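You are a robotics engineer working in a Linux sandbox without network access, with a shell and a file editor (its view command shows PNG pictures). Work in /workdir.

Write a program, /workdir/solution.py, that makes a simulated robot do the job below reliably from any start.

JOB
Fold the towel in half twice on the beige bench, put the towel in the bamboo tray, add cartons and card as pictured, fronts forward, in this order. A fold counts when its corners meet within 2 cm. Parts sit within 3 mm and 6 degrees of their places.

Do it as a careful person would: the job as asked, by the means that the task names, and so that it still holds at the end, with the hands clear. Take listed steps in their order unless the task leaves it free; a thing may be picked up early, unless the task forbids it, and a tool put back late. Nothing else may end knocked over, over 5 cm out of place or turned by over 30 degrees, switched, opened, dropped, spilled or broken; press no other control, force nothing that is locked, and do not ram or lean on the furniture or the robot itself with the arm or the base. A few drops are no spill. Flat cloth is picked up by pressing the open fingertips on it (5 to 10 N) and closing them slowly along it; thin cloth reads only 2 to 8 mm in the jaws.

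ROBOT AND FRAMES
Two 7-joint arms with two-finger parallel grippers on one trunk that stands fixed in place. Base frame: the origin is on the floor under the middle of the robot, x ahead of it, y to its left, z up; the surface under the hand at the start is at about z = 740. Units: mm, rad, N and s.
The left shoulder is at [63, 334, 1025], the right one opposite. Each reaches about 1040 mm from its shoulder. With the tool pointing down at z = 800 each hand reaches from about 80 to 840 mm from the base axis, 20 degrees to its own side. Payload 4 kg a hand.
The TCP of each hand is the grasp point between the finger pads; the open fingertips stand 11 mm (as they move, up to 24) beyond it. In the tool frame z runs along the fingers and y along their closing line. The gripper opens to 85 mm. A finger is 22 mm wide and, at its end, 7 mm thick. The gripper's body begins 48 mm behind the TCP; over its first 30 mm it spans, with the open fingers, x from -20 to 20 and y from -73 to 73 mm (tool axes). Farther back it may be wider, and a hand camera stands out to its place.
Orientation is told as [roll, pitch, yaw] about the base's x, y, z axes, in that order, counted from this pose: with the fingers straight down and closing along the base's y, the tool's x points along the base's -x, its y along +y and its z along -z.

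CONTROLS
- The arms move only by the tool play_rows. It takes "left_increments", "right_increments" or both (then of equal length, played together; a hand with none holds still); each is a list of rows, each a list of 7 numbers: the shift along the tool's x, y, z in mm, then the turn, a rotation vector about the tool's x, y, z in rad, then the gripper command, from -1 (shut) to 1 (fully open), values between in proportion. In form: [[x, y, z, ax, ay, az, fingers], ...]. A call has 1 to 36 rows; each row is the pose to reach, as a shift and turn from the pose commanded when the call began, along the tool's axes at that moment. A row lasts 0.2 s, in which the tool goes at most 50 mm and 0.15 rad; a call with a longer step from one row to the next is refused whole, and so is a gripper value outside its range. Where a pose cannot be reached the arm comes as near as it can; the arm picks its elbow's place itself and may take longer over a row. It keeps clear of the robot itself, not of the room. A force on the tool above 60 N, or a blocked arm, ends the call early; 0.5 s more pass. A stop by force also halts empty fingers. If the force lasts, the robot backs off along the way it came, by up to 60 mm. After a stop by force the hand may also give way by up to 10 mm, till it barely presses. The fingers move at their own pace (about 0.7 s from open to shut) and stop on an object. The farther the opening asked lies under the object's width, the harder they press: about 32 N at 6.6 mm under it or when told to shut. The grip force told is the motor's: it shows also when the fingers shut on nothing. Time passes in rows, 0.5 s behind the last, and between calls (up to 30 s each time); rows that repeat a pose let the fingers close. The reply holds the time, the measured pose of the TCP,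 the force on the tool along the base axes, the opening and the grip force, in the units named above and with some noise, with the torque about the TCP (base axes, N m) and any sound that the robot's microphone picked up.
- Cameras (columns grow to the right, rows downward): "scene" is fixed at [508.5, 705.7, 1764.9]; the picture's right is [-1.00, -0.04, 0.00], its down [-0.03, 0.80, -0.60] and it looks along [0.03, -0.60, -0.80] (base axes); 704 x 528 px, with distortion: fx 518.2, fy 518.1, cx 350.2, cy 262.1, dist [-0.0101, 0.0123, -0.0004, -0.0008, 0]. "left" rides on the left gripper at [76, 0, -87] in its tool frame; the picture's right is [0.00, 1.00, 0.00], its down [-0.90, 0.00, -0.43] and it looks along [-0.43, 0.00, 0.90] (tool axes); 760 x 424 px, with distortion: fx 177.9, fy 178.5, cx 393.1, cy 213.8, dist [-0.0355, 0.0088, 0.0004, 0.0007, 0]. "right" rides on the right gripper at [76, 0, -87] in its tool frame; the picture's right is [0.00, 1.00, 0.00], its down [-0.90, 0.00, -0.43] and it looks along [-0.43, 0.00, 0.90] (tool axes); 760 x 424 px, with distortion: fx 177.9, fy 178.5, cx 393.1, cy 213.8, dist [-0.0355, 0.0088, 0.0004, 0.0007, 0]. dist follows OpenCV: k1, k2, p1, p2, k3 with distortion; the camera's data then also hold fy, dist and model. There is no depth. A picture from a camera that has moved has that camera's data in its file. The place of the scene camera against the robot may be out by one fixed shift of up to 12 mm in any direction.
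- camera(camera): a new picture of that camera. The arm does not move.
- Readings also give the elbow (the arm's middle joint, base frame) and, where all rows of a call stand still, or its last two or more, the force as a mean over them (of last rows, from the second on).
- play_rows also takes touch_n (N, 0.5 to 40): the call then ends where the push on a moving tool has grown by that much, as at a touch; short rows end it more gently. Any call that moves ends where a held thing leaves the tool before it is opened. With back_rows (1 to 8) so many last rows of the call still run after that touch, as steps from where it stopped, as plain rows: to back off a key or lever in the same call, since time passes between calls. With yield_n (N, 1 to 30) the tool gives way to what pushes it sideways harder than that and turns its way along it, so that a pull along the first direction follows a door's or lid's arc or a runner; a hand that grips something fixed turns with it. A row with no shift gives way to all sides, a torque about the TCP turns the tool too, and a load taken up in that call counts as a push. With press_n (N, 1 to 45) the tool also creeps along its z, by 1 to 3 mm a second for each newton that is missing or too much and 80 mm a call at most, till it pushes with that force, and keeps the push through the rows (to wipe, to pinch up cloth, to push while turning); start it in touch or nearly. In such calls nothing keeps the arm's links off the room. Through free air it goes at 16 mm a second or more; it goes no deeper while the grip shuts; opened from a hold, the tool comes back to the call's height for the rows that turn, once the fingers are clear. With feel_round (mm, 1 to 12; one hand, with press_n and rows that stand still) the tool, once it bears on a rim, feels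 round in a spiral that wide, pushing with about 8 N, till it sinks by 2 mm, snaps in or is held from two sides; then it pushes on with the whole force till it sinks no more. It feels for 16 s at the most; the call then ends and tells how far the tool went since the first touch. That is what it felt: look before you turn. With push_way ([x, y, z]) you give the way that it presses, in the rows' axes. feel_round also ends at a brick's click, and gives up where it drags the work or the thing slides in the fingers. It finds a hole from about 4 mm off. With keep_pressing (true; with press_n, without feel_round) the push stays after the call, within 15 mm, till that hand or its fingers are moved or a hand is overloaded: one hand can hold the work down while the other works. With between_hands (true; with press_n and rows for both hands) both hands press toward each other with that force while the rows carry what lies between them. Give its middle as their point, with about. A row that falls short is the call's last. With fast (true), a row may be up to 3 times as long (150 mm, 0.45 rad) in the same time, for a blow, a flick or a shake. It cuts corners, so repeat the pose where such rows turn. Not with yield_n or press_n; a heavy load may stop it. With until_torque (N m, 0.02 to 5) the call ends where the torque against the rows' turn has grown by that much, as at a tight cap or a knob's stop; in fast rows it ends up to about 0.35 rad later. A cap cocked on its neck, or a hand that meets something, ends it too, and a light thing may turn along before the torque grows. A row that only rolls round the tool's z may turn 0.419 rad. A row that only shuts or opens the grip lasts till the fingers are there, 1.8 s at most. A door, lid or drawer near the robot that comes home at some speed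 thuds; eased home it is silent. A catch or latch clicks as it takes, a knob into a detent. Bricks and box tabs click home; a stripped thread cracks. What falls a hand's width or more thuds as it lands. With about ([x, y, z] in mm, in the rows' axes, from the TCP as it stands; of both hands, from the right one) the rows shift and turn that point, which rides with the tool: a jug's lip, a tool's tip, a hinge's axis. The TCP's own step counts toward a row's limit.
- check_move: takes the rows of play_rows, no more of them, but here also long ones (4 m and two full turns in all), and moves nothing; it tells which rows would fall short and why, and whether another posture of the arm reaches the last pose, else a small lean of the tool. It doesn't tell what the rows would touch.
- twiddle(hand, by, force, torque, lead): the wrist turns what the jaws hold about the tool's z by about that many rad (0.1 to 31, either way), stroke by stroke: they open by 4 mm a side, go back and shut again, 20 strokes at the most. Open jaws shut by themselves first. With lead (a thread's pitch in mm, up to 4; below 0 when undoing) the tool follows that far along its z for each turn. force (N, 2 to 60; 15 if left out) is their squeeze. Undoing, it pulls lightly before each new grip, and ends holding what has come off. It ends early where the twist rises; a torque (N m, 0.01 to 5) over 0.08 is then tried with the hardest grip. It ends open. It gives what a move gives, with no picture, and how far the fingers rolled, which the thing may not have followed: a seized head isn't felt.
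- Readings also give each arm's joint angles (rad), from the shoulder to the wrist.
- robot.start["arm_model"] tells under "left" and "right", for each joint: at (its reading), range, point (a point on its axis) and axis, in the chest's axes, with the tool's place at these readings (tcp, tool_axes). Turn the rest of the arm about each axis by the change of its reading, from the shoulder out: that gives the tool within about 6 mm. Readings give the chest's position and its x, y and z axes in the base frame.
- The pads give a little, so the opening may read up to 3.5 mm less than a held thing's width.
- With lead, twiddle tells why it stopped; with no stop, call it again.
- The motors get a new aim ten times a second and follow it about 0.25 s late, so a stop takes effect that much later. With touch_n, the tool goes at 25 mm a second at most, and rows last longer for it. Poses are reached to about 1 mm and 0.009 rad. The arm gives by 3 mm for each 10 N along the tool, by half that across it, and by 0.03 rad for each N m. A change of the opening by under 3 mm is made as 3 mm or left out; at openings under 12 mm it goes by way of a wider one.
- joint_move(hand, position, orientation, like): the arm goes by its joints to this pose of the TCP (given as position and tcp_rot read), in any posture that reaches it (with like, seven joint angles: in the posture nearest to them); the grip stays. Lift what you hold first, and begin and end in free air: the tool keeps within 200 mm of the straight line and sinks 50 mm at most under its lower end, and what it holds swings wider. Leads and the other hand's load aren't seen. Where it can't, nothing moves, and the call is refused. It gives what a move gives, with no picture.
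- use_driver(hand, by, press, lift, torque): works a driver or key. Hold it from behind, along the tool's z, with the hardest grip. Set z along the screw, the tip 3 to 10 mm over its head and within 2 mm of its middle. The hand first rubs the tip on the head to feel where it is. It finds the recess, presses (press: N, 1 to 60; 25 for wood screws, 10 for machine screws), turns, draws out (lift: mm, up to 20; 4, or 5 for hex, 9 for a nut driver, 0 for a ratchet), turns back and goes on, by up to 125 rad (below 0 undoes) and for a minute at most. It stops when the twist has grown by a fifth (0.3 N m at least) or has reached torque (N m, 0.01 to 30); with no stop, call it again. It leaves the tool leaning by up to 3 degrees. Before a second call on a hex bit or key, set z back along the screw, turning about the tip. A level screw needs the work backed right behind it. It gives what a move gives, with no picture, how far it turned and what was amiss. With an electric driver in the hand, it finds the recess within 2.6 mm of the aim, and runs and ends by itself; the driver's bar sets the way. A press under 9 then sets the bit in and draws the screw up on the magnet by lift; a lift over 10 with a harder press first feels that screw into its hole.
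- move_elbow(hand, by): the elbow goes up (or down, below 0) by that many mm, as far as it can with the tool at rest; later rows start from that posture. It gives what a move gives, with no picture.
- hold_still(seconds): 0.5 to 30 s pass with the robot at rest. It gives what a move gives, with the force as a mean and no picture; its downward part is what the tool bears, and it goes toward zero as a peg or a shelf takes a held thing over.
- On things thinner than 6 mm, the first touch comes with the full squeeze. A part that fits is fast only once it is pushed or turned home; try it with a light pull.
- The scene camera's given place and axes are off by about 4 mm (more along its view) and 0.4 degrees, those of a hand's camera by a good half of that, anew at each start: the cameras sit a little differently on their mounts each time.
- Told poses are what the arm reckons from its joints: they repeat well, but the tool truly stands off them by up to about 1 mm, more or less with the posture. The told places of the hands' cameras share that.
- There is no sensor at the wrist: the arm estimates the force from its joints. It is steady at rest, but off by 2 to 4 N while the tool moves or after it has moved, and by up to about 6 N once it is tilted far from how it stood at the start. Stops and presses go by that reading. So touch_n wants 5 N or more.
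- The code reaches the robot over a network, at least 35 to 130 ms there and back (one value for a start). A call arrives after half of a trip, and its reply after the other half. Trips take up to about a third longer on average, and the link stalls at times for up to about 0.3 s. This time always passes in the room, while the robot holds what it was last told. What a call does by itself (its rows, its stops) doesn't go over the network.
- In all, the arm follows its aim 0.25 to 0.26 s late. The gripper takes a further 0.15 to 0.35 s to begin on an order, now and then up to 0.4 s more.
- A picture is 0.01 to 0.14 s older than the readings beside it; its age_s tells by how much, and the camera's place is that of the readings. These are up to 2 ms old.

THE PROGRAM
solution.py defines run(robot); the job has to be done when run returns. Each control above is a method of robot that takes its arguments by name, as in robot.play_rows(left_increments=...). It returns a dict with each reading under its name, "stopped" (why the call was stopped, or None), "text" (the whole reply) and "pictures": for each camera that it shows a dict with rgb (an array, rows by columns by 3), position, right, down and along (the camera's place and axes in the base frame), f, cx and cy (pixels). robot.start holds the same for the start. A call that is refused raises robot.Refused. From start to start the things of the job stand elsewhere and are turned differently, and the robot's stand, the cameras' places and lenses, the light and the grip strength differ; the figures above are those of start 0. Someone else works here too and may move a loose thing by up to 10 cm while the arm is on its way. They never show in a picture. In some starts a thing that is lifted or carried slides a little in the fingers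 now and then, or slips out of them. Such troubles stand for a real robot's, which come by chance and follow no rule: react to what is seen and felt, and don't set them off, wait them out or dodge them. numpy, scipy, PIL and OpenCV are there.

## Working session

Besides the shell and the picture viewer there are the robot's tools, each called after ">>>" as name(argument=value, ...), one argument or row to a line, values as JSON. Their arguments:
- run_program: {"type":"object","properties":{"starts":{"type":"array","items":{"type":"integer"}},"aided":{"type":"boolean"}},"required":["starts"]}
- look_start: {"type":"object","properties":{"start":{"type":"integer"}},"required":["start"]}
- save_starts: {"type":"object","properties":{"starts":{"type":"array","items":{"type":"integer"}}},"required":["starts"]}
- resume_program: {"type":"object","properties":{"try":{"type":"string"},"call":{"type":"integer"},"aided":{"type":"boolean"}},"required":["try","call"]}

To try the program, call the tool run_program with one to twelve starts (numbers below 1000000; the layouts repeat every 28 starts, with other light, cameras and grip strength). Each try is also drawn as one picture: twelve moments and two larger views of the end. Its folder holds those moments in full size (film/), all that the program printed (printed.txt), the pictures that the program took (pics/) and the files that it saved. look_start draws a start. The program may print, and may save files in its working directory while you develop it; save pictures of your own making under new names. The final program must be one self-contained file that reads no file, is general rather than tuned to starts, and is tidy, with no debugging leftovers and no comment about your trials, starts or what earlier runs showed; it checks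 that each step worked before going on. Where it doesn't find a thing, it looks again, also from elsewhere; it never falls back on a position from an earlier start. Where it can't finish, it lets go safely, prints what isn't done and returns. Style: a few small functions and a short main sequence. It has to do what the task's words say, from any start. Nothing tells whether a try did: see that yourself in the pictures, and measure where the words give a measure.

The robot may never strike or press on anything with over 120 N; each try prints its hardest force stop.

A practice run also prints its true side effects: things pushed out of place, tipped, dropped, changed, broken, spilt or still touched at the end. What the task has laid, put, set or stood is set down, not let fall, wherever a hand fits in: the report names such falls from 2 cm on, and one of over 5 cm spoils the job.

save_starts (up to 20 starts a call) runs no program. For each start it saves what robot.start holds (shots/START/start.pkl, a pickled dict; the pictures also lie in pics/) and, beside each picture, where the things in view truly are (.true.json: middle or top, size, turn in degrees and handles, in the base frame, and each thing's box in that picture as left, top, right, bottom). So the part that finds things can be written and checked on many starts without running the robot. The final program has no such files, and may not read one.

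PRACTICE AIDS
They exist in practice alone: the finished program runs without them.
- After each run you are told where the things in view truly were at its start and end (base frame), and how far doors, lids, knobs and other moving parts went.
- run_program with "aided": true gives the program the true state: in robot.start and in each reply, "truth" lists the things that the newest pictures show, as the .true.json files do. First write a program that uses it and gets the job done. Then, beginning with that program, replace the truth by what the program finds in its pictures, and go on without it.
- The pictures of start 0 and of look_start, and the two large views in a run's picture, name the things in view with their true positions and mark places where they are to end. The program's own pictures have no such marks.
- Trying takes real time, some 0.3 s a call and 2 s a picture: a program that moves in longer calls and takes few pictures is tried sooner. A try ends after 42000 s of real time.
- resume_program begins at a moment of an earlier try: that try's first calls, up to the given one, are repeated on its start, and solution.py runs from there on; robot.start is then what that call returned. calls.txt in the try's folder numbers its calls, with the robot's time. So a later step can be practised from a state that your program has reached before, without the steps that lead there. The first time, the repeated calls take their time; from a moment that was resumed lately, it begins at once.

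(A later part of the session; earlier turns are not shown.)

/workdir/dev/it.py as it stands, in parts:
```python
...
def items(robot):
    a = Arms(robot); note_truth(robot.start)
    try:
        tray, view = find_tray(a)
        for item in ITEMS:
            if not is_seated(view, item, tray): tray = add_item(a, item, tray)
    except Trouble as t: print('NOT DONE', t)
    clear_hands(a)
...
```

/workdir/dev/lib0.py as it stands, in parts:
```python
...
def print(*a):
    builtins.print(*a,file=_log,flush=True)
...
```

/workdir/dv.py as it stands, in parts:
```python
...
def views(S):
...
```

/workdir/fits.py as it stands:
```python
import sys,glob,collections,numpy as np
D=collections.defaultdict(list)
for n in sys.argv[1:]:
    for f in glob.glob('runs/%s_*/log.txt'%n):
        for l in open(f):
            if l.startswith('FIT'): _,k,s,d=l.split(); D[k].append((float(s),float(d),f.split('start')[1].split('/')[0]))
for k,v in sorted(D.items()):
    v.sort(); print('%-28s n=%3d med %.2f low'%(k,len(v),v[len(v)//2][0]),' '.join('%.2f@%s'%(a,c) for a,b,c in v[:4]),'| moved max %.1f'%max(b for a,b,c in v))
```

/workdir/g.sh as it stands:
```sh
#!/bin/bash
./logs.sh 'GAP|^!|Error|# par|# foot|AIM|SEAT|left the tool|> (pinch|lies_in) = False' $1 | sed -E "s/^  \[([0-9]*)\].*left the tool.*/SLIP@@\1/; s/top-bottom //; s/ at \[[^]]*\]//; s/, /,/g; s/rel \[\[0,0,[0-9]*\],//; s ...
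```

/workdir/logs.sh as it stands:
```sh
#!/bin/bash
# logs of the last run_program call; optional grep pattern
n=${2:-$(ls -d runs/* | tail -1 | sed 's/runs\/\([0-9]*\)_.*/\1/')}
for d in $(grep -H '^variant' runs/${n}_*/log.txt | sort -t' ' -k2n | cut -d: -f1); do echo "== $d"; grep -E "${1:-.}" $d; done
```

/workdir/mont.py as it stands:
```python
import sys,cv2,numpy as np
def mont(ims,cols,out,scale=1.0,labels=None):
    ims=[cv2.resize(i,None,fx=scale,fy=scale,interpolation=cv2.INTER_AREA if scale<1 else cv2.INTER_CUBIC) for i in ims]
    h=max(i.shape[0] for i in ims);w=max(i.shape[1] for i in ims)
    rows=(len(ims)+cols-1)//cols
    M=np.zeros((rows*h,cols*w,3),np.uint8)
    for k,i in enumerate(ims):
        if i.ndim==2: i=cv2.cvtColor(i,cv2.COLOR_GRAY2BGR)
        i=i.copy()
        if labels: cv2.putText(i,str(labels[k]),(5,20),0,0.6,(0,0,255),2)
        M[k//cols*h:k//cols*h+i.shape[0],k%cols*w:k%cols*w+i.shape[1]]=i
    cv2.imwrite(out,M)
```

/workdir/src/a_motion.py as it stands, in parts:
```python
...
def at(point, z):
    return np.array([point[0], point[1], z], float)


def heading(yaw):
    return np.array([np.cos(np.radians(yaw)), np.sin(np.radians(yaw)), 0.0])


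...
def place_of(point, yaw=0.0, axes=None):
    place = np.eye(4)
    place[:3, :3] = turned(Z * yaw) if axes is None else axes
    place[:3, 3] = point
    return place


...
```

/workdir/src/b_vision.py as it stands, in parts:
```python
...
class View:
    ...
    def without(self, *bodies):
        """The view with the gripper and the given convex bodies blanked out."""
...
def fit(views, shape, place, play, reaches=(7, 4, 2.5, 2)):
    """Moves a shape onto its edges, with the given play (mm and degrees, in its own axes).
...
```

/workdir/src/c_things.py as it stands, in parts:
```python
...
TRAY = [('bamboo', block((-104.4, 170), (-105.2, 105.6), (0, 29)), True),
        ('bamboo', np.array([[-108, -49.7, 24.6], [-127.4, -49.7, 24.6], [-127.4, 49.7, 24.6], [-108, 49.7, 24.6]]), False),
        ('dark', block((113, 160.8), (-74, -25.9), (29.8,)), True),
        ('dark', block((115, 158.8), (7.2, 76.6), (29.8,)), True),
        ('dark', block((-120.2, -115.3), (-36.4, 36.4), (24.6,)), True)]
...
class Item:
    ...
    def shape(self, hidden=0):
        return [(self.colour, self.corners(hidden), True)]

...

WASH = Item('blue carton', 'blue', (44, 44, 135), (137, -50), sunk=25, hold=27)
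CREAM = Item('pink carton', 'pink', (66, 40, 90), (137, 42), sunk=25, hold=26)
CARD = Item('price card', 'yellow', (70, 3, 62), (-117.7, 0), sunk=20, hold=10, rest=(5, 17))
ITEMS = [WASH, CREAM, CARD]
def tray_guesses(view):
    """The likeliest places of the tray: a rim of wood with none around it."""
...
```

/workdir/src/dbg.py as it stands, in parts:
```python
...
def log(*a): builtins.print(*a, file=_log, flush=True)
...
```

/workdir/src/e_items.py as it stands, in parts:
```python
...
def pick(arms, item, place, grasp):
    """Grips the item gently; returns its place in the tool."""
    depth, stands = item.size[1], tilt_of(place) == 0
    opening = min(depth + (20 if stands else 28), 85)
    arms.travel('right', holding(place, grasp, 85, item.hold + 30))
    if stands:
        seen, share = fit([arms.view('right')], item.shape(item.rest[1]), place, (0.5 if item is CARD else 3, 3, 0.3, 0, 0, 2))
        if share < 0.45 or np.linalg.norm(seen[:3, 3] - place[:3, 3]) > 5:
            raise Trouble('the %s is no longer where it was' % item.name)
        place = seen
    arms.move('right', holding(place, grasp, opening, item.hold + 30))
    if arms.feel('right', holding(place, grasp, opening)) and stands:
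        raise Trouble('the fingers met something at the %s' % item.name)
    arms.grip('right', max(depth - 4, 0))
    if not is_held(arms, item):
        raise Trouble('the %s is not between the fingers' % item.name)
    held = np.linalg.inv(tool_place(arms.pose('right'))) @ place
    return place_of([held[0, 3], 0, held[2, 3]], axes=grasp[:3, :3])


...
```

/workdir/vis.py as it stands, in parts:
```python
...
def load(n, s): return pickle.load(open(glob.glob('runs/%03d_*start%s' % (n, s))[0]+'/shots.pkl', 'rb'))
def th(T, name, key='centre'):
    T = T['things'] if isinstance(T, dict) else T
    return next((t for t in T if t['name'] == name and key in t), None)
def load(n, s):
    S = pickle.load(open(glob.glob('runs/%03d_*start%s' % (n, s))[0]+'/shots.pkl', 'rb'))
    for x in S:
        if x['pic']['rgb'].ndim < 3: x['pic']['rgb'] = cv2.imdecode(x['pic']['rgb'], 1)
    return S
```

>>> run_program(
  starts=[630,634,635,636,637,638,639,640,641,642,643,644],
  aided=true,
)

```text
start 630: the program ran to its end; ended at 260 s after 151 calls; force stops 0; side effects: none; picture: runs/047_start630/film.png
truly, at the start (base frame, mm): towel middle [747.0, 225.0, 743.0], its own corners [[573.0, 363.0, 745.0], [608.0, 51.0, 743.0], [923.0, 89.0, 743.0], [887.0, 399.0, 743.0]], 100% lying open; beige bench top [865.0, 70.0, 740.0], turned -90.0 degrees; bamboo tray top [623.0, -152.0, 745.0], turned -90.0 degrees; price card middle [521.0, -297.0, 776.0], turned -176.0 degrees; small cream carton middle [690.0, -330.0, 785.0], turned 152.0 degrees; large wash carton middle [504.0, -381.0, 807.0], turned 176.0 degrees; price card rest middle [521.0, -297.0, 751.0], turned -176.0 degrees; bamboo tray middle [644.0, -152.0, 755.0], turned -90.0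 degrees
truly, at the end (base frame, mm): towel middle [622.0, -151.0, 758.0], its own corners [[699.0, -89.0, 748.0], [698.0, -84.0, 769.0], [707.0, -81.0, 759.0], [712.0, -87.0, 751.0]], 25% lying open; beige bench top [865.0, 70.0, 740.0], turned -90.0 degrees; bamboo tray top [623.0, -152.0, 745.0], turned -90.0 degrees; price card middle [505.0, -152.0, 777.0], turned -90.0 degrees; small cream carton middle [759.0, -108.0, 791.0], turned -90.0 degrees; large wash carton middle [759.0, -201.0, 813.0], turned -90.0 degrees; price card rest middle [521.0, -296.0, 751.0], turned -174.0 degrees

start 634: the program ran to its end; ended at 254 s after 151 calls; force stops 0; side effects: none; picture: runs/047_start634/film.png
truly, at the start (base frame, mm): towel middle [516.0, 166.0, 743.0], its own corners [[350.0, 314.0, 745.0], [367.0, 0.0, 743.0], [684.0, 20.0, 743.0], [665.0, 332.0, 743.0]], 100% lying open; beige bench top [715.0, 70.0, 740.0], turned -90.0 degrees; bamboo tray top [473.0, -152.0, 745.0], turned -90.0 degrees; price card middle [388.0, -304.0, 776.0], turned -175.0 degrees; small cream carton middle [583.0, -331.0, 785.0], turned 16.0 degrees; large wash carton middle [489.0, -341.0, 807.0], turned 11.0 degrees; price card rest middle [388.0, -304.0, 751.0], turned -175.0 degrees; bamboo tray middle [494.0, -152.0, 755.0], turned -90.0 degrees; header card middle [715.0, -589.0, 841.0], turned 0.0 degrees
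truly, at the end (base frame, mm): towel middle [471.0, -150.0, 759.0], its own corners [[538.0, -75.0, 748.0], [545.0, -84.0, 767.0], [543.0, -71.0, 759.0], [547.0, -73.0, 752.0]], 24% lying open; beige bench top [715.0, 70.0, 740.0], turned -90.0 degrees; price card middle [355.0, -153.0, 777.0], turned -90.0 degrees; small cream carton middle [609.0, -108.0, 791.0], turned -90.0 degrees; large wash carton middle [610.0, -200.0, 813.0], turned -90.0 degrees; price card rest middle [388.0, -305.0, 751.0], turned -176.0 degrees; header card middle [715.0, -589.0, 841.0], turned 0.0 degrees; new bud box middle [630.0, -735.0, 778.0], turned -86.0 degrees; lane divider middle [715.0, -630.0, 798.0], turned 0.0 degrees; card rest middle [715.0, -610.0, 755.0], turned 0.0 degrees

start 635: the program ran to its end; ended at 256 s after 147 calls; force stops 0; side effects: none; picture: runs/047_start635/film.png
truly, at the start (base frame, mm): towel middle [540.0, 141.0, 743.0], its own corners [[372.0, 287.0, 745.0], [393.0, -26.0, 743.0], [710.0, -3.0, 743.0], [687.0, 309.0, 743.0]], 100% lying open; beige bench top [715.0, -30.0, 740.0], turned -90.0 degrees; bamboo tray top [473.0, -252.0, 745.0], turned -90.0 degrees; price card middle [424.0, -411.0, 776.0], turned 173.0 degrees; small cream carton middle [551.0, -434.0, 785.0], turned -160.0 degrees; large wash carton middle [384.0, -480.0, 807.0], turned 98.0 degrees; price card rest middle [424.0, -411.0, 751.0], turned 173.0 degrees; bamboo tray middle [494.0, -252.0, 755.0], turned -90.0 degrees; header card middle [715.0, -689.0, 841.0], turned 0.0 degrees
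truly, at the end (base frame, mm): towel middle [474.0, -246.0, 761.0], its own corners [[545.0, -174.0, 748.0], [549.0, -184.0, 766.0], [548.0, -171.0, 759.0], [548.0, -172.0, 753.0]], 22% lying open; beige bench top [715.0, -30.0, 740.0], turned -90.0 degrees; bamboo tray top [473.0, -251.0, 745.0], turned -90.0 degrees; price card middle [356.0, -251.0, 777.0], turned -90.0 degrees; small cream carton middle [609.0, -208.0, 791.0], turned -90.0 degrees; large wash carton middle [609.0, -300.0, 813.0], turned -90.0 degrees; price card rest middle [424.0, -411.0, 751.0], turned 172.0 degrees; bamboo tray middle [493.0, -251.0, 755.0], turned -90.0 degrees; header card middle [715.0, -689.0, 841.0], turned 0.0 degrees

start 636: the program ran to its end; ended at 230 s after 136 calls; force stops 0; side effects: none; picture: runs/047_start636/film.png
truly, at the start (base frame, mm): towel middle [562.0, 146.0, 743.0], its own corners [[411.0, 309.0, 745.0], [398.0, -5.0, 743.0], [716.0, -15.0, 743.0], [726.0, 297.0, 743.0]], 100% lying open; beige bench top [765.0, 20.0, 740.0], turned -90.0 degrees; bamboo tray top [523.0, -202.0, 745.0], turned -90.0 degrees; price card middle [511.0, -384.0, 776.0], turned 176.0 degrees; small cream carton middle [737.0, -341.0, 785.0], turned -87.0 degrees; large wash carton middle [633.0, -369.0, 807.0], turned 56.0 degrees; price card rest middle [511.0, -384.0, 751.0], turned 176.0 degrees; bamboo tray middle [544.0, -202.0, 755.0], turned -90.0 degrees
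truly, at the end (base frame, mm): towel middle [522.0, -204.0, 758.0], its own corners [[588.0, -128.0, 748.0], [590.0, -131.0, 767.0], [592.0, -119.0, 759.0], [594.0, -122.0, 753.0]], 25% lying open; beige bench top [765.0, 20.0, 740.0], turned -90.0 degrees; bamboo tray top [523.0, -202.0, 745.0], turned -90.0 degrees; price card middle [406.0, -202.0, 777.0], turned -90.0 degrees; small cream carton middle [660.0, -158.0, 791.0], turned -90.0 degrees; large wash carton middle [661.0, -251.0, 813.0], turned -90.0 degrees; price card rest middle [512.0, -383.0, 751.0], turned 176.0 degrees; header card middle [765.0, -639.0, 841.0], turned 0.0 degrees

start 637: the program ran to its end; ended at 269 s after 146 calls; force stops 0; side effects: none; picture: runs/047_start637/film.png
truly, at the start (base frame, mm): towel middle [448.0, 75.0, 743.0], its own corners [[290.0, 231.0, 745.0], [291.0, -83.0, 743.0], [609.0, -80.0, 743.0], [606.0, 233.0, 743.0]], 100% lying open; beige bench top [665.0, -30.0, 740.0], turned -90.0 degrees; bamboo tray top [423.0, -252.0, 745.0], turned -90.0 degrees; price card middle [313.0, -409.0, 776.0], turned -176.0 degrees; small cream carton middle [763.0, -422.0, 785.0], turned 20.0 degrees; large wash carton middle [449.0, -455.0, 807.0], turned 78.0 degrees; price card rest middle [313.0, -409.0, 751.0], turned -176.0 degrees; bamboo tray middle [444.0, -252.0, 755.0], turned -90.0 degrees; header card middle [665.0, -689.0, 841.0], turned 0.0 degrees; card rest middle [665.0, -710.0, 755.0], turned 0.0 degrees
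truly, at the end (base frame, mm): towel middle [423.0, -252.0, 758.0], its own corners [[500.0, -181.0, 748.0], [499.0, -186.0, 766.0], [493.0, -171.0, 759.0], [499.0, -173.0, 753.0]], 25% lying open; beige bench top [665.0, -30.0, 740.0], turned -90.0 degrees; bamboo tray top [423.0, -252.0, 745.0], turned -90.0 degrees; price card middle [305.0, -252.0, 777.0], turned -90.0 degrees; small cream carton middle [560.0, -208.0, 791.0], turned -90.0 degrees; large wash carton middle [561.0, -301.0, 813.0], turned -89.0 degrees; price card rest middle [313.0, -409.0, 751.0], turned -177.0 degrees; header card middle [665.0, -689.0, 841.0], turned 0.0 degrees; bamboo tray middle [444.0, -252.0, 755.0], turned -90.0 degrees; card rest middle [665.0, -710.0, 755.0], turned 0.0 degrees

start 638: the program ran to its end; ended at 251 s after 141 calls; force stops 0; side effects: none; picture: runs/047_start638/film.png
truly, at the start (base frame, mm): towel middle [567.0, 288.0, 743.0], its own corners [[367.0, 386.0, 745.0], [468.0, 89.0, 743.0], [768.0, 192.0, 743.0], [666.0, 488.0, 743.0]], 100% lying open; beige bench top [715.0, 120.0, 740.0], turned -90.0 degrees; bamboo tray top [473.0, -102.0, 745.0], turned -90.0 degrees; price card middle [448.0, -254.0, 776.0], turned 164.0 degrees; small cream carton middle [695.0, -156.0, 785.0], turned 4.0 degrees; large wash carton middle [575.0, -275.0, 807.0], turned 112.0 degrees; price card rest middle [448.0, -255.0, 751.0], turned 164.0 degrees; bamboo tray middle [494.0, -102.0, 755.0], turned -90.0 degrees; header card middle [715.0, -539.0, 841.0], turned 0.0 degrees
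truly, at the end (base frame, mm): towel middle [476.0, -102.0, 760.0], its own corners [[548.0, -30.0, 748.0], [553.0, -40.0, 766.0], [548.0, -25.0, 759.0], [553.0, -26.0, 753.0]], 24% lying open; beige bench top [715.0, 120.0, 740.0], turned -90.0 degrees; bamboo tray top [473.0, -102.0, 745.0], turned -90.0 degrees; price card middle [355.0, -101.0, 777.0], turned -90.0 degrees; small cream carton middle [610.0, -59.0, 791.0], turned -90.0 degrees; large wash carton middle [610.0, -151.0, 813.0], turned -90.0 degrees; header card middle [715.0, -539.0, 841.0], turned 0.0 degrees; price card rest middle [448.0, -255.0, 751.0], turned 164.0 degrees; new bud box middle [630.0, -685.0, 778.0], turned -86.0 degrees; lane divider middle [715.0, -580.0, 798.0], turned 0.0 degrees; card rest middle [715.0, -560.0, 755.0], turned 0.0 degrees

start 639: the program ran to its end; ended at 255 s after 160 calls; force stops 0; side effects: none; picture: runs/047_start639/film.png
truly, at the start (base frame, mm): towel middle [612.0, 263.0, 743.0], its own corners [[449.0, 414.0, 745.0], [460.0, 101.0, 743.0], [777.0, 113.0, 743.0], [765.0, 426.0, 743.0]], 100% lying open; beige bench top [765.0, 120.0, 740.0], turned -90.0 degrees; bamboo tray top [523.0, -102.0, 745.0], turned -90.0 degrees; price card middle [431.0, -292.0, 776.0], turned 169.0 degrees; small cream carton middle [548.0, -267.0, 785.0], turned -158.0 degrees; large wash carton middle [704.0, -269.0, 807.0], turned 51.0 degrees; price card rest middle [431.0, -292.0, 751.0], turned 169.0 degrees; bamboo tray middle [544.0, -102.0, 755.0], turned -90.0 degrees
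truly, at the end (base frame, mm): towel middle [522.0, -101.0, 758.0], its own corners [[595.0, -25.0, 748.0], [599.0, -35.0, 767.0], [596.0, -23.0, 759.0], [601.0, -25.0, 753.0]], 25% lying open; beige bench top [765.0, 120.0, 740.0], turned -90.0 degrees; bamboo tray top [523.0, -101.0, 745.0], turned -90.0 degrees; price card middle [404.0, -101.0, 777.0], turned -90.0 degrees; small cream carton middle [659.0, -58.0, 791.0], turned -90.0 degrees; large wash carton middle [659.0, -151.0, 813.0], turned -90.0 degrees; price card rest middle [431.0, -292.0, 751.0], turned 168.0 degrees; header card middle [765.0, -539.0, 841.0], turned 0.0 degrees; new bud box middle [680.0, -685.0, 778.0], turned -86.0 degrees

start 640: the program ran to its end; ended at 268 s after 144 calls; force stops 0; side effects: none; picture: runs/047_start640/film.png
truly, at the start (base frame, mm): towel middle [568.0, 138.0, 743.0], its own corners [[395.0, 278.0, 745.0], [427.0, -35.0, 743.0], [743.0, 0.0, 743.0], [709.0, 311.0, 743.0]], 100% lying open; beige bench top [765.0, 20.0, 740.0], turned -90.0 degrees; bamboo tray top [523.0, -202.0, 745.0], turned -90.0 degrees; price card middle [418.0, -363.0, 776.0], turned 161.0 degrees; small cream carton middle [650.0, -415.0, 785.0], turned 19.0 degrees; large wash carton middle [539.0, -364.0, 807.0], turned 37.0 degrees; price card rest middle [418.0, -363.0, 751.0], turned 161.0 degrees; bamboo tray middle [544.0, -202.0, 755.0], turned -90.0 degrees
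truly, at the end (base frame, mm): towel middle [523.0, -200.0, 757.0], its own corners [[592.0, -124.0, 748.0], [596.0, -135.0, 766.0], [599.0, -120.0, 758.0], [600.0, -120.0, 752.0]], 26% lying open; beige bench top [765.0, 20.0, 740.0], turned -90.0 degrees; bamboo tray top [523.0, -202.0, 745.0], turned -90.0 degrees; price card middle [405.0, -201.0, 777.0], turned -90.0 degrees; small cream carton middle [660.0, -158.0, 791.0], turned -90.0 degrees; large wash carton middle [660.0, -250.0, 813.0], turned -90.0 degrees; price card rest middle [417.0, -361.0, 751.0], turned 162.0 degrees; header card middle [765.0, -639.0, 841.0], turned 0.0 degrees; bamboo tray middle [544.0, -202.0, 755.0], turned -90.0 degrees

start 641: the program ran to its end; ended at 222 s after 139 calls; force stops 0; side effects: none; picture: runs/047_start641/film.png
truly, at the start (base frame, mm): towel middle [501.0, 245.0, 743.0], its own corners [[319.0, 372.0, 745.0], [373.0, 63.0, 743.0], [685.0, 120.0, 743.0], [630.0, 428.0, 743.0]], 100% lying open; beige bench top [715.0, 120.0, 740.0], turned -90.0 degrees; bamboo tray top [473.0, -102.0, 745.0], turned -90.0 degrees; price card middle [409.0, -290.0, 776.0], turned -179.0 degrees; small cream carton middle [705.0, -201.0, 785.0], turned -178.0 degrees; large wash carton middle [557.0, -271.0, 807.0], turned -87.0 degrees; price card rest middle [409.0, -290.0, 751.0], turned -179.0 degrees; bamboo tray middle [494.0, -102.0, 755.0], turned -90.0 degrees; leaflet middle [911.0, 20.0, 873.0], turned -107.0 degrees; header card middle [715.0, -539.0, 841.0], turned 0.0 degrees
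truly, at the end (base frame, mm): towel middle [473.0, -101.0, 757.0], its own corners [[544.0, -25.0, 748.0], [544.0, -34.0, 767.0], [546.0, -21.0, 759.0], [551.0, -22.0, 753.0]], 25% lying open; beige bench top [715.0, 120.0, 740.0], turned -90.0 degrees; price card middle [355.0, -101.0, 777.0], turned -90.0 degrees; small cream carton middle [609.0, -59.0, 791.0], turned -90.0 degrees; large wash carton middle [612.0, -150.0, 813.0], turned -90.0 degrees; price card rest middle [409.0, -291.0, 751.0], turned -180.0 degrees; header card middle [715.0, -539.0, 841.0], turned 0.0 degrees; new bud box middle [630.0, -685.0, 778.0], turned -86.0 degrees; lane divider middle [715.0, -580.0, 798.0], turned 0.0 degrees; card rest middle [715.0, -560.0, 755.0], turned 0.0 degrees

start 642: the program ran to its end; ended at 250 s after 143 calls; force stops 0; side effects: none; picture: runs/047_start642/film.png
truly, at the start (base frame, mm): towel middle [561.0, 129.0, 743.0], its own corners [[389.0, 270.0, 745.0], [419.0, -43.0, 743.0], [735.0, -10.0, 743.0], [703.0, 301.0, 743.0]], 100% lying open; beige bench top [765.0, -30.0, 740.0], turned -90.0 degrees; bamboo tray top [523.0, -252.0, 745.0], turned -90.0 degrees; price card middle [415.0, -432.0, 776.0], turned -175.0 degrees; small cream carton middle [741.0, -414.0, 785.0], turned -52.0 degrees; large wash carton middle [558.0, -434.0, 807.0], turned -28.0 degrees; price card rest middle [415.0, -432.0, 751.0], turned -175.0 degrees; bamboo tray middle [544.0, -252.0, 755.0], turned -90.0 degrees; header card middle [765.0, -689.0, 841.0], turned 0.0 degrees; lane divider middle [765.0, -730.0, 798.0], turned 0.0 degrees; card rest middle [765.0, -710.0, 755.0], turned 0.0 degrees
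truly, at the end (base frame, mm): towel middle [524.0, -253.0, 758.0], its own corners [[596.0, -182.0, 748.0], [595.0, -179.0, 767.0], [592.0, -166.0, 759.0], [600.0, -178.0, 753.0]], 25% lying open; bamboo tray top [523.0, -252.0, 745.0], turned -90.0 degrees; price card middle [405.0, -252.0, 777.0], turned -90.0 degrees; small cream carton middle [659.0, -208.0, 791.0], turned -90.0 degrees; large wash carton middle [660.0, -301.0, 813.0], turned -90.0 degrees; price card rest middle [415.0, -432.0, 751.0], turned -177.0 degrees; bamboo tray middle [544.0, -252.0, 755.0], turned -90.0 degrees

start 643: the program ran to its end; ended at 276 s after 174 calls; force stops 0; side effects: none; picture: runs/047_start643/film.png
truly, at the start (base frame, mm): towel middle [457.0, 261.0, 743.0], its own corners [[270.0, 380.0, 745.0], [336.0, 74.0, 743.0], [646.0, 143.0, 743.0], [578.0, 449.0, 743.0]], 100% lying open; beige bench top [665.0, 120.0, 740.0], turned -90.0 degrees; bamboo tray top [423.0, -102.0, 745.0], turned -90.0 degrees; price card middle [391.0, -263.0, 776.0], turned -167.0 degrees; small cream carton middle [638.0, -285.0, 785.0], turned 172.0 degrees; large wash carton middle [556.0, -251.0, 807.0], turned -78.0 degrees; price card rest middle [391.0, -263.0, 751.0], turned -167.0 degrees; bamboo tray middle [444.0, -102.0, 755.0], turned -90.0 degrees; header card middle [665.0, -539.0, 841.0], turned 0.0 degrees; leaflet middle [846.0, 16.0, 873.0], turned -98.0 degrees; card rest middle [665.0, -560.0, 755.0], turned 0.0 degrees
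truly, at the end (base frame, mm): towel middle [424.0, -100.0, 761.0], its own corners [[495.0, -32.0, 748.0], [499.0, -32.0, 766.0], [494.0, -17.0, 759.0], [501.0, -26.0, 753.0]], 24% lying open; beige bench top [665.0, 120.0, 740.0], turned -90.0 degrees; bamboo tray top [423.0, -102.0, 745.0], turned -90.0 degrees; price card middle [304.0, -102.0, 777.0], turned -90.0 degrees; small cream carton middle [559.0, -59.0, 791.0], turned -90.0 degrees; large wash carton middle [560.0, -151.0, 813.0], turned -90.0 degrees; header card middle [665.0, -539.0, 841.0], turned 0.0 degrees; new bud box middle [580.0, -685.0, 778.0], turned -86.0 degrees; price card rest middle [391.0, -262.0, 751.0], turned -165.0 degrees; lane divider middle [665.0, -580.0, 798.0], turned 0.0 degrees; card rest middle [665.0, -560.0, 755.0], turned 0.0 degrees; new bud box middle [668.0, -685.0, 778.0], turned 93.0 degrees

start 644: the program ran to its end; ended at 237 s after 136 calls; force stops 0; side effects: none; picture: runs/047_start644/film.png
truly, at the start (base frame, mm): towel middle [617.0, 112.0, 743.0], its own corners [[423.0, 222.0, 745.0], [506.0, -81.0, 743.0], [812.0, 5.0, 743.0], [728.0, 306.0, 743.0]], 100% lying open; beige bench top [815.0, -30.0, 740.0], turned -90.0 degrees; bamboo tray top [573.0, -252.0, 745.0], turned -90.0 degrees; price card middle [474.0, -442.0, 776.0], turned 169.0 degrees; small cream carton middle [756.0, -421.0, 785.0], turned 124.0 degrees; large wash carton middle [592.0, -397.0, 807.0], turned -86.0 degrees; price card rest middle [474.0, -442.0, 751.0], turned 169.0 degrees; bamboo tray middle [594.0, -252.0, 755.0], turned -90.0 degrees
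truly, at the end (base frame, mm): towel middle [572.0, -252.0, 758.0], its own corners [[641.0, -175.0, 748.0], [645.0, -183.0, 767.0], [642.0, -170.0, 759.0], [647.0, -172.0, 753.0]], 25% lying open; beige bench top [815.0, -30.0, 740.0], turned -90.0 degrees; bamboo tray top [573.0, -252.0, 745.0], turned -90.0 degrees; price card middle [455.0, -253.0, 777.0], turned -90.0 degrees; small cream carton middle [710.0, -209.0, 791.0], turned -90.0 degrees; large wash carton middle [710.0, -301.0, 813.0], turned -90.0 degrees; price card rest middle [474.0, -441.0, 751.0], turned 168.0 degrees; bamboo tray middle [594.0, -252.0, 755.0], turned -90.0 degrees
```

```bash
cd /workdir && ./g.sh 047 | sed -E 's/(step [0-9]+ )\1+/\1/g'; python3 fits.py 047
```

```text
644 1 [7,8,7] [5,8,5] fold2 14 [2,-3,24],[-3,10,14],[5,7,8] step 12 tray 14 [4,-9,27],[1,5,19],[6,2,13] b[0,1,46] OK[0,1,0] p[0,1,47] OK[0,1,1] y[0,-1,46] tilt 1 OK[0,-1,1] tilt 1 
635 1 [2,8,7] [5,6,5] fold2 14 [6,-6,21],[1,7,14],[5,6,8] step 11 tray 13 [4,-10,26],[3,3,19],[3,1,13] b[0,3,48] tilt 1 OK[-1,2,0] p[-1,2,46] tilt 1 OK[0,2,1] y[-1,3,45] y[0,5,45] yaw -91 y[-1,1,45] OK[2,0,1] tilt 3 
639 1 [7,8,7] [6,6,5] fold2 14 [2,-2,25],[-5,10,15],[6,6,8] step 12 tray 13 [4,-10,27],[1,3,19],[6,1,13] b[-1,2,48] tilt 1 OK[0,1,0] p[-2,2,48] tilt 2 OK[0,2,1] y[-1,2,45] y[0,3,45] y[1,-1,46] tilt 1 OK[0,0,1] 
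637 1 [6,10,7] [2,8,5] fold2 22 [4,-6,21],[-8,12,15],[3,9,8] step 17 fold2 15 [4,1,21],[-7,11,14],[3,9,8] step 10 tray 16 [-1,-5,26],[-7,10,19],[-1,8,13] b[0,3,46] yaw -89 tilt 1 OK[0,1,0] yaw -89 p[0,2,46] tilt 1 OK[0,2,1] y[0,-1,46] yaw -89 OK[0,0,1] 
640 1 [9,7,7] [8,7,4] fold2 13 [5,-6,22],[6,6,14],[8,7,7] step 13 tray 15 [5,-11,26],[8,4,18],[9,3,12] b[0,3,46] tilt 1 OK[0,1,0] p[0,3,45] tilt 1 OK[0,2,1] SLIP_226 ! carry stopped in row 5 (right hand): the held thing left the tool; the commanded pose is now the measured one SEAT yellow False [12,-160,0] yaw 162 tilt 1 y[0,2,47] OK[0,1,1] 
634 1 [9,7,7] [9,7,4] fold2 15 [7,-6,23],[3,8,14],[10,7,7] step 13 tray 13 [7,-9,27],[5,4,19],[10,2,12] b[1,2,46] tilt 1 OK[0,2,0] p[-1,2,45] tilt 1 OK[-1,2,1] y[1,1,46] y[0,3,45] y[0,-1,46] OK[0,-1,1] 
638 1 [4,9,7] [4,9,5] fold2 17 [2,-2,21],[-7,12,15],[4,9,8] step 14 tray 16 [5,-10,26],[0,5,19],[5,4,13] b[0,2,46] OK[0,1,0] p[-1,2,47] tilt 1 OK[0,1,1] y[1,1,45] OK[0,1,1] 
643 1 [4,8,7] [5,8,5] fold2 20 [3,-5,21],[-7,12,15],[5,8,8] step 17 fold2 13 [3,5,21],[-6,11,15],[5,7,8] step 7 tray 15 [4,0,26],[-1,14,19],[6,5,13] ! carry the blue carton has slid in the fingers SEAT blue False [-3,-102,-6] yaw -77 b[0,2,48] tilt 1 OK[0,1,0] p[-1,2,46] tilt 1 OK[-1,1,1] y[0,2,41] tilt 1 y[-1,4,42] y[0,0,42] tilt 1 OK[0,0,1] tilt 1 
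630 1 [6,11,7] [6,9,4] fold2 14 [-1,8,25],[-1,14,15],[7,10,7] step 5 tray 14 [-1,5,29],[8,8,19],[13,2,11] b[-1,2,48] tilt 1 OK[-1,1,0] p[-1,2,46] tilt 1 OK[-1,2,1] y[-1,2,43] y[0,4,37] tilt 1 y[-1,0,37] OK[0,0,1] 
636 1 [4,8,7] [6,8,5] fold2 11 [2,1,25],[1,11,14],[6,7,8] step 10 tray 12 [2,-3,27],[4,9,19],[6,6,13] b[1,2,46] tilt 1 OK[1,1,0] p[-1,2,47] tilt 1 OK[0,2,1] y[0,0,46] OK[1,0,1] tilt 1 
641 1 [9,7,7] [6,6,4] fold2 14 [0,-6,22],[0,7,14],[7,6,7] step 14 tray 14 [0,-9,27],[2,4,19],[7,3,13] b[1,2,46] OK[2,2,0] p[0,2,45] tilt 1 OK[-1,1,1] y[0,1,45] OK[0,1,1] tilt 2 
642 1 [6,8,7] [4,7,5] fold2 17 [-2,-3,24],[-9,12,15],[5,7,8] step 16 fold2 15 [-2,7,22],[-7,13,15],[4,7,8] step 6 tray 16 [-1,3,27],[-4,16,19],[4,4,13] b[0,1,44] OK[0,1,0] p[0,1,45] tilt 1 OK[-1,2,1] y[0,0,46] OK[0,0,1] 
camera_mount                 n= 26 med 0.88 low 0.70@641 0.72@643 0.76@643 0.79@638 | moved max 7.6
far_left_corner              n= 24 med 0.91 low 0.89@636 0.89@634 0.89@644 0.89@641 | moved max 9.7
front:blue                   n= 13 med 0.18 low 0.12@636 0.13@630 0.13@638 0.15@637 | moved max 0.0
front:pink                   n= 12 med 0.23 low 0.18@644 0.20@641 0.21@639 0.22@630 | moved max 0.0
front:yellow                 n= 13 med 0.12 low 0.12@630 0.12@634 0.12@635 0.12@636 | moved max 0.0
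is_seated:blue               n= 13 med 0.92 low 0.27@643 0.81@640 0.86@636 0.89@630 | moved max 1.9
is_seated:pink               n= 12 med 0.99 low 0.93@643 0.93@639 0.96@642 0.98@630 | moved max 2.7
is_seated:yellow             n= 13 med 0.78 low 0.26@640 0.73@635 0.75@639 0.75@642 | moved max 2.6
pick:blue                    n= 13 med 0.98 low 0.83@644 0.92@642 0.93@640 0.95@643 | moved max 1.8
pick:pink                    n= 12 med 1.00 low 0.91@638 0.92@630 0.98@639 0.99@643 | moved max 1.6
pick:yellow                  n= 13 med 0.63 low 0.49@639 0.59@642 0.59@635 0.60@641 | moved max 2.4
seen_in_hand:aim:blue        n= 39 med 0.83 low 0.74@639 0.76@639 0.77@643 0.77@639 | moved max 17.0
seen_in_hand:aim:pink        n= 38 med 0.83 low 0.74@639 0.75@639 0.76@639 0.77@638 | moved max 18.1
seen_in_hand:carry:blue      n= 13 med 0.92 low 0.70@642 0.81@644 0.84@635 0.85@641 | moved max 16.0
seen_in_hand:carry:pink      n= 12 med 0.83 low 0.68@636 0.72@635 0.74@639 0.74@637 | moved max 14.7
seen_in_hand:insert:blue     n= 12 med 0.78 low 0.64@644 0.64@639 0.66@637 0.70@643 | moved max 12.9
seen_in_hand:insert:pink     n= 12 med 0.68 low 0.58@637 0.59@639 0.60@638 0.62@641 | moved max 16.1
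standing:blue                n= 13 med 1.00 low 0.79@639 0.82@643 0.83@643 0.86@635 | moved max 6.1
standing:pink                n= 12 med 1.00 low 0.81@640 0.84@643 0.85@637 0.88@635 | moved max 2.7
standing:yellow              n= 13 med 0.95 low 0.71@635 0.83@642 0.84@639 0.84@637 | moved max 1.5
survey:blue                  n=  1 med 0.90 low 0.90@643 | moved max 4.7
tray_in:aim                  n=130 med 0.88 low 0.58@643 0.58@639 0.58@643 0.59@635 | moved max 9.6
tray_in:find_tray            n=111 med 0.85 low 0.27@641 0.51@635 0.55@636 0.56@642 | moved max 13.1
tray_in:trail_in             n= 12 med 0.77 low 0.69@641 0.70@640 0.72@636 0.73@635 | moved max 3.7
```

```bash
cd /workdir && cat > t_z.py <<'E'
from dv import *
import glob,re,collections
from multiprocessing import Pool
NAMES={'blue':'large wash carton','pink':'small cream carton','yellow':'price card'}
def one(d):
    n=int(d.split('/')[1][:3]); s=d.split('start')[1]; S=load(n,s); views(S); out=[]; rng=np.random.default_rng(0)
    for k,x in enumerate(S):
        if x['tag']=='view:pick':
            p=x['pose']['right']
            for item in ITEMS:
                t=th(x['truth'],NAMES[item.colour])
                if t and np.linalg.norm(np.array(t['centre'][:2])-p[:2])<30 and not t.get('tilt'):
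                    pl=place_of(at(t['centre'],740+item.rest[0]),t['yaw']); play=(0.5 if item is CARD else 3,3,.3,0,0,2)
                    f=lambda q: fit([x['v']],item.shape(item.rest[1]),q,play)
                    out.append(('pick',item.colour,f(pl)[1],0))
                    for _ in range(12):
                        q=place_of(heading(rng.uniform(0,360))*rng.uniform(12,100))@pl; r,sh=f(q)
                        if np.linalg.norm((r-q)[:3,3])<5: out.append(('pickfalse',item.colour,sh,0))
        if x['tag'] in('view:aim','view:lookout') and k%4==0:
            T=next((t for t in x['truth'] if t['name']=='bamboo tray' and 'centre' in t),None) if isinstance(x['truth'],list) else th(x['truth'],'bamboo tray')
            if not T or 'centre' not in T: continue
            tray=place_of(np.array(T['centre'],float),T['yaw']+90)@place_of([-21,0,-15]); v=x['v'].without()
            ff=lambda q: fit([v],TRAY,q,(10,10,.5,0,0,4),(9,6,4,2.5,2))
            for q in [place_of(heading(rng.uniform(0,360))*rng.uniform(12,100))@tray for _ in range(3)]+tray_guesses(v)[:2]:
                r,sh=ff(q)
                if np.linalg.norm((r-tray)[:2,3])>6: out.append(('trayfalse',x['tag'],sh,0))
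    return out
D=collections.defaultdict(list)
for a,b,c,_ in sum(Pool(6).map(one,sorted(sum([glob.glob('runs/%03d_*'%n) for n in (40,41,47)],[]))),[]): D[a,b].append(c)
for k,v in sorted(D.items()): print(k,len(v),np.percentile(v,[0,5,50,90,97,100]))
A=collections.defaultdict(list)
for f in sum([glob.glob('runs/%03d_*/log.txt'%n) for n in (38,39,40,41,45,47)],[]):
    seen=set()
    for l in open(f):
        m=re.match(r'(AIM|SEAT) (\w+) (True )?\[(-?\d+), (-?\d+), (-?\d+)',l)
        if m and (m[1]=='AIM' or m[3]) and (m[1],m[2]) not in seen: seen.add((m[1],m[2])); A[m[1],m[2]].append([int(m[4]),int(m[5])])
for k,v in sorted(A.items()): print(k,len(v),np.mean(v,0),np.std(v,0),np.linalg.norm(v,axis=1).max().round(1))
E
python3 t_z.py; grep -B1 -A3 'tray_in:aim 0.58' runs/047_start639/log.txt | cut -c1-120 | head -8
```

```text
('pick', 'blue') 40 [0.21 0.81 0.99 1.   1.   1.  ]
('pick', 'pink') 30 [0.84 0.92 0.99 1.   1.   1.  ]
('pick', 'yellow') 24 [0.59 0.59 0.62 0.72 0.77 0.78]
('pickfalse', 'blue') 390 [0.   0.   0.04 0.17 0.22 0.34]
('pickfalse', 'pink') 310 [0.   0.   0.05 0.18 0.37 0.52]
('pickfalse', 'yellow') 264 [0.   0.   0.   0.24 0.35 0.45]
('trayfalse', 'view:aim') 292 [0.02 0.07 0.19 0.34 0.39 0.45]
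('trayfalse', 'view:lookout') 528 [0.   0.08 0.19 0.36 0.42 0.58]
('AIM', 'blue') 36 [0.17 2.19] [0.76 0.7 ] 4.5
('AIM', 'pink') 31 [-0.61  1.94] [0.55 0.5 ] 3.0
('AIM', 'yellow') 30 [0.  0.9] [0.63 1.04] 3.2
('SEAT', 'blue') 37 [0.16 1.32] [0.72 0.52] 2.8
('SEAT', 'pink') 31 [-0.52  1.61] [0.5  0.49] 2.2
('SEAT', 'yellow') 30 [0.33 0.13] [0.83 0.81] 2.8
  pic 39 right view:aim
FIT tray_in:aim 0.58 0.3
  [231] r [404,-100,841,-90,0,0] e=[0.2,-0.6,-0.6,0.2,0.1,0.0] F=[0.8,0.2,0.7] w=2.8 ff=19.3 q7=0.8 q3=-0.3 []  
  pic 40 right view:aim
FIT tray_in:aim 0.60 0.2
```

```bash
cd /workdir && python3 - <<'E'
def sub(f,a,b):
    s=open(f).read(); assert s.count(a)==1,(f,a); open(f,'w').write(s.replace(a,b))
f='src/c_things.py'
sub(f,"(137, -50)","(137, -51.2)"); sub(f,"(137, 42)","(137.4, 40.6)"); sub(f,"(-117.7, 0)","(-117.7, -0.8)")
sub('src/e_items.py',"if share < 0.45 or np","if share < 0.4 or np")
E
grep -h '^! ' runs/0[2-4]*/log.txt | sed -E 's/[0-9]+/N/g' | cut -c1-90 | sort | uniq -c | sort -rn | head -30; grep -l "no longer where" runs/0[2-4]*/log.txt | tr '\n' ' '
cat > t_z.py <<'E'
from dv import *
import glob
from multiprocessing import Pool
def one(d):
    n=int(d.split('/')[1][:3]); s=d.split('start')[1]
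    try: S=load(n,s)
    except Exception: return []
    last={}; out=[]
    for k,x in enumerate(S):
        T=x['truth']; T=T.get('things',[]) if isinstance(T,dict) else (T or [])
        for t in T:
            if 'centre' not in t: continue
            c=np.array(t['centre'],float); nm=t['name']
            if nm in last and nm!='new bud box' and np.linalg.norm((c-last[nm][0])[:2])>12 and abs(c[2]-last[nm][0][2])<1.5 and not (nm=='towel' and (last[nm][1].endswith('find_towel') or c[2]>745)) and not any(w in x['tag'] for w in('aim','carry','insert')): out.append((n,s,nm,k,last[nm][1],x['tag'],(c-last[nm][0])[:2].tolist()))
            last[nm]=(c,x['tag'])
    return out
for r in sum(Pool(6).map(one,sorted(sum([glob.glob('runs/%03d_*'%n) for n in (27,28,29,31,32,33,34,35,40,41,47)],[]))),[]): print(*r)
E
python3 t_z.py | head -30
```

```text
     23 ! pick the pink carton is no longer where it was
     12 ! carry stopped in row N (right hand): the held thing left the tool; the commanded pose is
      9 ! pick the pink carton is not between the fingers
      7 ! pick the price card is no longer where it was
      7 ! pick the blue carton is no longer where it was
      6 ! stand_up the pink carton has slipped out
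      6 ! carry the pink carton has slipped out
      5 ! stand_up the blue carton is not seen in the fingers
      5 ! carry the blue carton is not seen in the fingers
      4 ! pick the blue carton is not between the fingers
      4 ! add_item a pose was not reached
      3 ! pick a pose was not reached
      3 ! NOT DONE the towel was not pinched up
      2 ! insert the blue carton is not seen in the fingers
      2 ! fold_towel the towel was not pinched up
      2 ! fold_towel a pose was not reached
      2 ! find_item the blue carton was not found standing
      2 ! find_item the blue carton was not found
      2 ! carry the blue carton has slid in the fingers
      2 ! aim the blue carton is not seen in the fingers
      2 ! add_item the pink carton is no longer where it was
      2 ! add_item the blue carton was not found standing
      2 ! add_item the blue carton was not found
      1 ! stand_up stopped in row N (right hand): the held thing left the tool; the commanded pose
      1 ! fold_towel the corners of fold N do not meet
      1 ! find_item the pink carton was not found standing
      1 ! find_item the pink carton was not found
      1 ! find_item a pose was not reached
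      1 ! examine a pose was not reached
      1 ! carry the pink carton has slid in the fingers
runs/033_start562/log.txt runs/033_start566/log.txt runs/038_start566/log.txt runs/040_start573/log.txt runs/040_start576/log.txt runs/040_start577/log.txt runs/040_start578/log.txt runs/040_start579/log.txt 27 50 lane divider 20 view:pick view:lookout [0.0, -36.0]
27 50 lane divider 21 view:lookout view:lookout [0.0, 35.0]
28 6 bamboo tray 18 view:lookout probe [8.0, 14.0]
33 568 header card 21 view:insert view:lookout [-7.0, -24.0]
33 568 lane divider 21 view:insert view:lookout [1.0, -21.0]
33 568 card rest 21 view:insert view:lookout [-3.0, -22.0]
34 566 large wash carton 1 look:probe look:probe [19.0, 28.0]
34 566 large wash carton 2 look:probe look:probe [21.0, 28.0]
34 566 large wash carton 3 look:probe look:probe [20.0, 28.0]
34 566 large wash carton 4 look:probe look:probe [15.0, 20.0]
34 566 large wash carton 6 look:probe look:probe [39.0, 10.0]
34 566 large wash carton 7 look:probe look:probe [45.0, 9.0]
35 562 large wash carton 1 look:probe look:probe [2.0, 30.0]
35 562 price card 2 look:probe look:probe [0.0, 16.0]
35 562 large wash carton 2 look:probe look:probe [2.0, 28.0]
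35 562 price card rest 2 look:probe look:probe [0.0, 16.0]
35 562 price card 3 look:probe look:probe [-7.0, 26.0]
35 562 large wash carton 3 look:probe look:probe [3.0, 28.0]
35 562 price card 4 look:probe look:probe [-1.0, 19.0]
35 562 large wash carton 4 look:probe look:probe [3.0, 32.0]
35 562 large wash carton 5 look:probe look:probe [51.0, 15.0]
35 562 large wash carton 6 look:probe look:probe [49.0, 17.0]
35 562 large wash carton 7 look:probe look:probe [51.0, 19.0]
35 562 large wash carton 8 look:probe look:probe [51.0, 18.0]
40 573 small cream carton 36 view:pick view:lookout [-187.0, 227.0]
40 575 leaflet 16 view:lookout view:lookout [20.0, -3.0]
40 575 small cream carton 27 view:carry view:stand_up [-54.0, 16.0]
40 575 large wash carton 27 view:carry view:stand_up [-328.0, 300.0]
40 576 large wash carton 21 view:carry view:stand_up [-138.0, 216.0]
40 577 small cream carton 52 view:pick view:lookout [5.0, 244.0]
```

```bash
cd /workdir && python3 - <<'E'
from dv import *
S=load(33,568)
for k,x in enumerate(S):
    T=x['truth']; T=T.get('things',[]) if isinstance(T,dict) else (T or [])
    print(k,x['tag'],np.round(x['pose']['right'][:4]).astype(int).tolist(),[(t['name'][:6],t.get('centre'),t.get('size') if k<1 else '') for t in T if t['name'] in('header card','card rest','price card')])
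E
grep -n -B14 -A3 'pic 21 ' runs/033_start568/log.txt | sed -E 's/ e=\[[^]]*\]//g; s/ ff=[0-9.]*//g' | cut -c1-150
```

```text
0 view:lookout [480, -330, 1040, -90] [('price ', [487.0, -408.0, 776.0], [70.0, 3.0, 62.0])]
1 view:lookout [542, -312, 969, -90] [('price ', [487.0, -408.0, 776.0], '')]
2 view:find_towel [542, -312, 970, -90] [('price ', [487.0, -408.0, 776.0], '')]
3 view:find_towel [542, -312, 970, -90] [('price ', [487.0, -408.0, 776.0], '')]
4 view:fold_once [639, 0, 906, -78] [('price ', [487.0, -408.0, 776.0], '')]
5 view:fold_once [639, 0, 906, -78] [('price ', [487.0, -408.0, 776.0], '')]
6 view:find_towel [342, -541, 1020, -90] [('price ', [487.0, -408.0, 776.0], '')]
7 view:find_towel [342, -540, 1020, -90] [('price ', [487.0, -408.0, 776.0], '')]
8 view:fold_again [342, -540, 1020, -90] [('price ', [487.0, -408.0, 776.0], '')]
9 view:find_towel [340, -540, 1020, -90] [('price ', [487.0, -408.0, 776.0], '')]
10 view:trail_in [522, -84, 837, -180] [('price ', [487.0, -408.0, 776.0], '')]
11 view:lookout [543, -312, 969, -90] [('price ', [487.0, -408.0, 776.0], '')]
12 view:lookout [542, -311, 970, -90] [('price ', [487.0, -408.0, 776.0], '')]
13 view:lookout [617, -462, 940, -90] [('price ', [487.0, -408.0, 776.0], ''), ('header', [765.0, -689.0, 841.0], ''), ('card r', [765.0, -710.0, 755.0], '')]
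14 view:pick [616, -408, 906, -165] [('price ', [487.0, -408.0, 776.0], ''), ('header', [765.0, -689.0, 841.0], ''), ('card r', [765.0, -710.0, 755.0], '')]
15 view:aim [659, -302, 908, -90] [('price ', [487.0, -408.0, 776.0], ''), ('header', [765.0, -689.0, 841.0], ''), ('card r', [765.0, -710.0, 755.0], '')]
16 view:aim [660, -301, 909, -90] [('price ', [487.0, -408.0, 776.0], ''), ('header', [765.0, -689.0, 841.0], '')]
17 view:aim [661, -301, 910, -90] [('price ', [487.0, -408.0, 776.0], ''), ('header', [765.0, -689.0, 841.0], '')]
18 view:insert [661, -301, 864, -90] [('price ', [487.0, -408.0, 776.0], ''), ('header', [765.0, -689.0, 841.0], ''), ('card r', [765.0, -710.0, 755.0], '')]
19 view:lookout [544, -311, 972, -90] [('price ', [487.0, -408.0, 776.0], '')]
20 view:lookout [542, -311, 969, -90] [('price ', [487.0, -408.0, 776.0], '')]
21 view:lookout [634, -716, 914, -90] [('price ', [487.0, -408.0, 776.0], ''), ('header', [758.0, -713.0, 841.0], ''), ('card r', [762.0, -732.0, 755.0], '')]
22 view:lookout [745, -403, 915, -90] [('price ', [487.0, -408.0, 776.0], ''), ('header', [758.0, -713.0, 841.0], ''), ('card r', [762.0, -732.0, 755.0], '')]
23 view:pick [752, -346, 861, -110] [('price ', [487.0, -408.0, 776.0], ''), ('header', [758.0, -713.0, 841.0], ''), ('card r', [762.0, -732.0, 755.0], '')]
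24 view:lookout [542, -311, 969, -90] [('price ', [487.0, -408.0, 776.0], '')]
25 view:lookout [749, -312, 916, -90] [('price ', [487.0, -408.0, 776.0], ''), ('header', [758.0, -713.0, 841.0], '')]
26 view:lookout [739, -217, 915, -270] [('price ', [487.0, -408.0, 776.0], '')]
27 view:lookout [749, -327, 914, -90] [('price ', [487.0, -408.0, 776.0], ''), ('header', [758.0, -713.0, 841.0], ''), ('card r', [762.0, -732.0, 755.0], '')]
28 view:lookout [481, -329, 1041, -90] [('price ', [487.0, -408.0, 776.0], '')]
29 view:lookout [748, -314, 914, -90] [('price ', [487.0, -408.0, 776.0], ''), ('header', [758.0, -713.0, 841.0], ''), ('card r', [762.0, -732.0, 755.0], '')]
30 view:lookout [740, -216, 916, -270] [('price ', [487.0, -408.0, 776.0], '')]
31 view:lookout [750, -326, 916, -90] [('price ', [487.0, -408.0, 776.0], ''), ('header', [758.0, -713.0, 841.0], ''), ('card r', [762.0, -732.0, 755.0], '')]
32 view:lookout [600, -400, 980, -90] [('price ', [487.0, -408.0, 776.0], ''), ('header', [758.0, -713.0, 841.0], ''), ('card r', [762.0, -732.0, 755.0], '')]
33 view:lookout [750, -323, 915, -90] [('price ', [487.0, -408.0, 776.0], ''), ('header', [758.0, -713.0, 841.0], ''), ('card r', [762.0, -732.0, 755.0], '')]
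34 view:lookout [739, -215, 915, -270] [('price ', [487.0, -408.0, 776.0], '')]
35 view:lookout [750, -326, 914, -90] [('price ', [487.0, -408.0, 776.0], ''), ('header', [758.0, -713.0, 841.0], ''), ('card r', [762.0, -732.0, 755.0], '')]
36 view:lookout [624, -730, 915, -90] [('price ', [487.0, -408.0, 776.0], ''), ('header', [754.0, -720.0, 841.0], ''), ('card r', [760.0, -739.0, 755.0], '')]
37 view:lookout [400, -420, 980, -90] [('price ', [487.0, -408.0, 776.0], '')]
38 view:lookout [599, -221, 981, -90] [('price ', [487.0, -408.0, 776.0], '')]
39 view:lookout [749, -303, 915, -90] [('price ', [487.0, -408.0, 776.0], ''), ('header', [754.0, -720.0, 841.0], '')]
40 view:lookout [739, -215, 915, -270] [('price ', [487.0, -408.0, 776.0], '')]
41 view:lookout [749, -326, 915, -90] [('price ', [487.0, -408.0, 776.0], ''), ('header', [754.0, -720.0, 841.0], ''), ('card r', [760.0, -739.0, 755.0], '')]
42 view:lookout [658, -678, 914, -90] [('price ', [487.0, -408.0, 776.0], ''), ('header', [754.0, -720.0, 841.0], ''), ('card r', [760.0, -739.0, 755.0], '')]
43 view:lookout [400, -130, 1018, -90] [('price ', [487.0, -408.0, 776.0], '')]
97-  pic 18 right view:insert
98-> insert blue = <523.2,-251.1,740.3|-0.1>
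99-  [142] r [660,-300,864,-90,-1,0] F=[-0.8,0.1,0.4] w=64.0 q7=1.0 q3=-1.0 []  
100-  [143] r [661,-302,915,-90,-1,0] F=[0.4,1.1,1.6] w=64.0 q7=1.1 q3=-1.0 []  
101-  [146] r [544,-311,972,-90,0,0] F=[0.7,0.3,1.1] w=85.3 q7=1.0 q3=-1.1 []  
102-  pic 19 right view:lookout
103-> find_tray = (<522.5,-251.4,739.9|-0.1>,)
104-> is_seated blue = True
105-SEAT blue True [0, 2, 0] yaw -90.0 tilt 0
106-> add_item blue = <522.5,-251.4,739.9|-0.1>
107-  [147] r [542,-311,969,-90,0,0] F=[0.7,0.2,1.2] w=85.3 q7=1.0 q3=-1.1 []  
108-  pic 20 right view:lookout
109-> find_tray = (<522.4,-251.2,739.5|-0.1>,)
110-  [150] r [634,-716,914,-90,0,0] F=[1.0,0.7,1.4] w=85.3 q7=2.0 q3=-1.0 []  
111:  pic 21 right view:lookout
112-> examine pink = None
113-  true [753.0, -345.0, 785.0] -110.0
114-  [153] r [745,-403,915,-90,0,0] F=[-0.1,0.6,0.7] w=85.3 q7=1.5 q3=-1.0 []  
```

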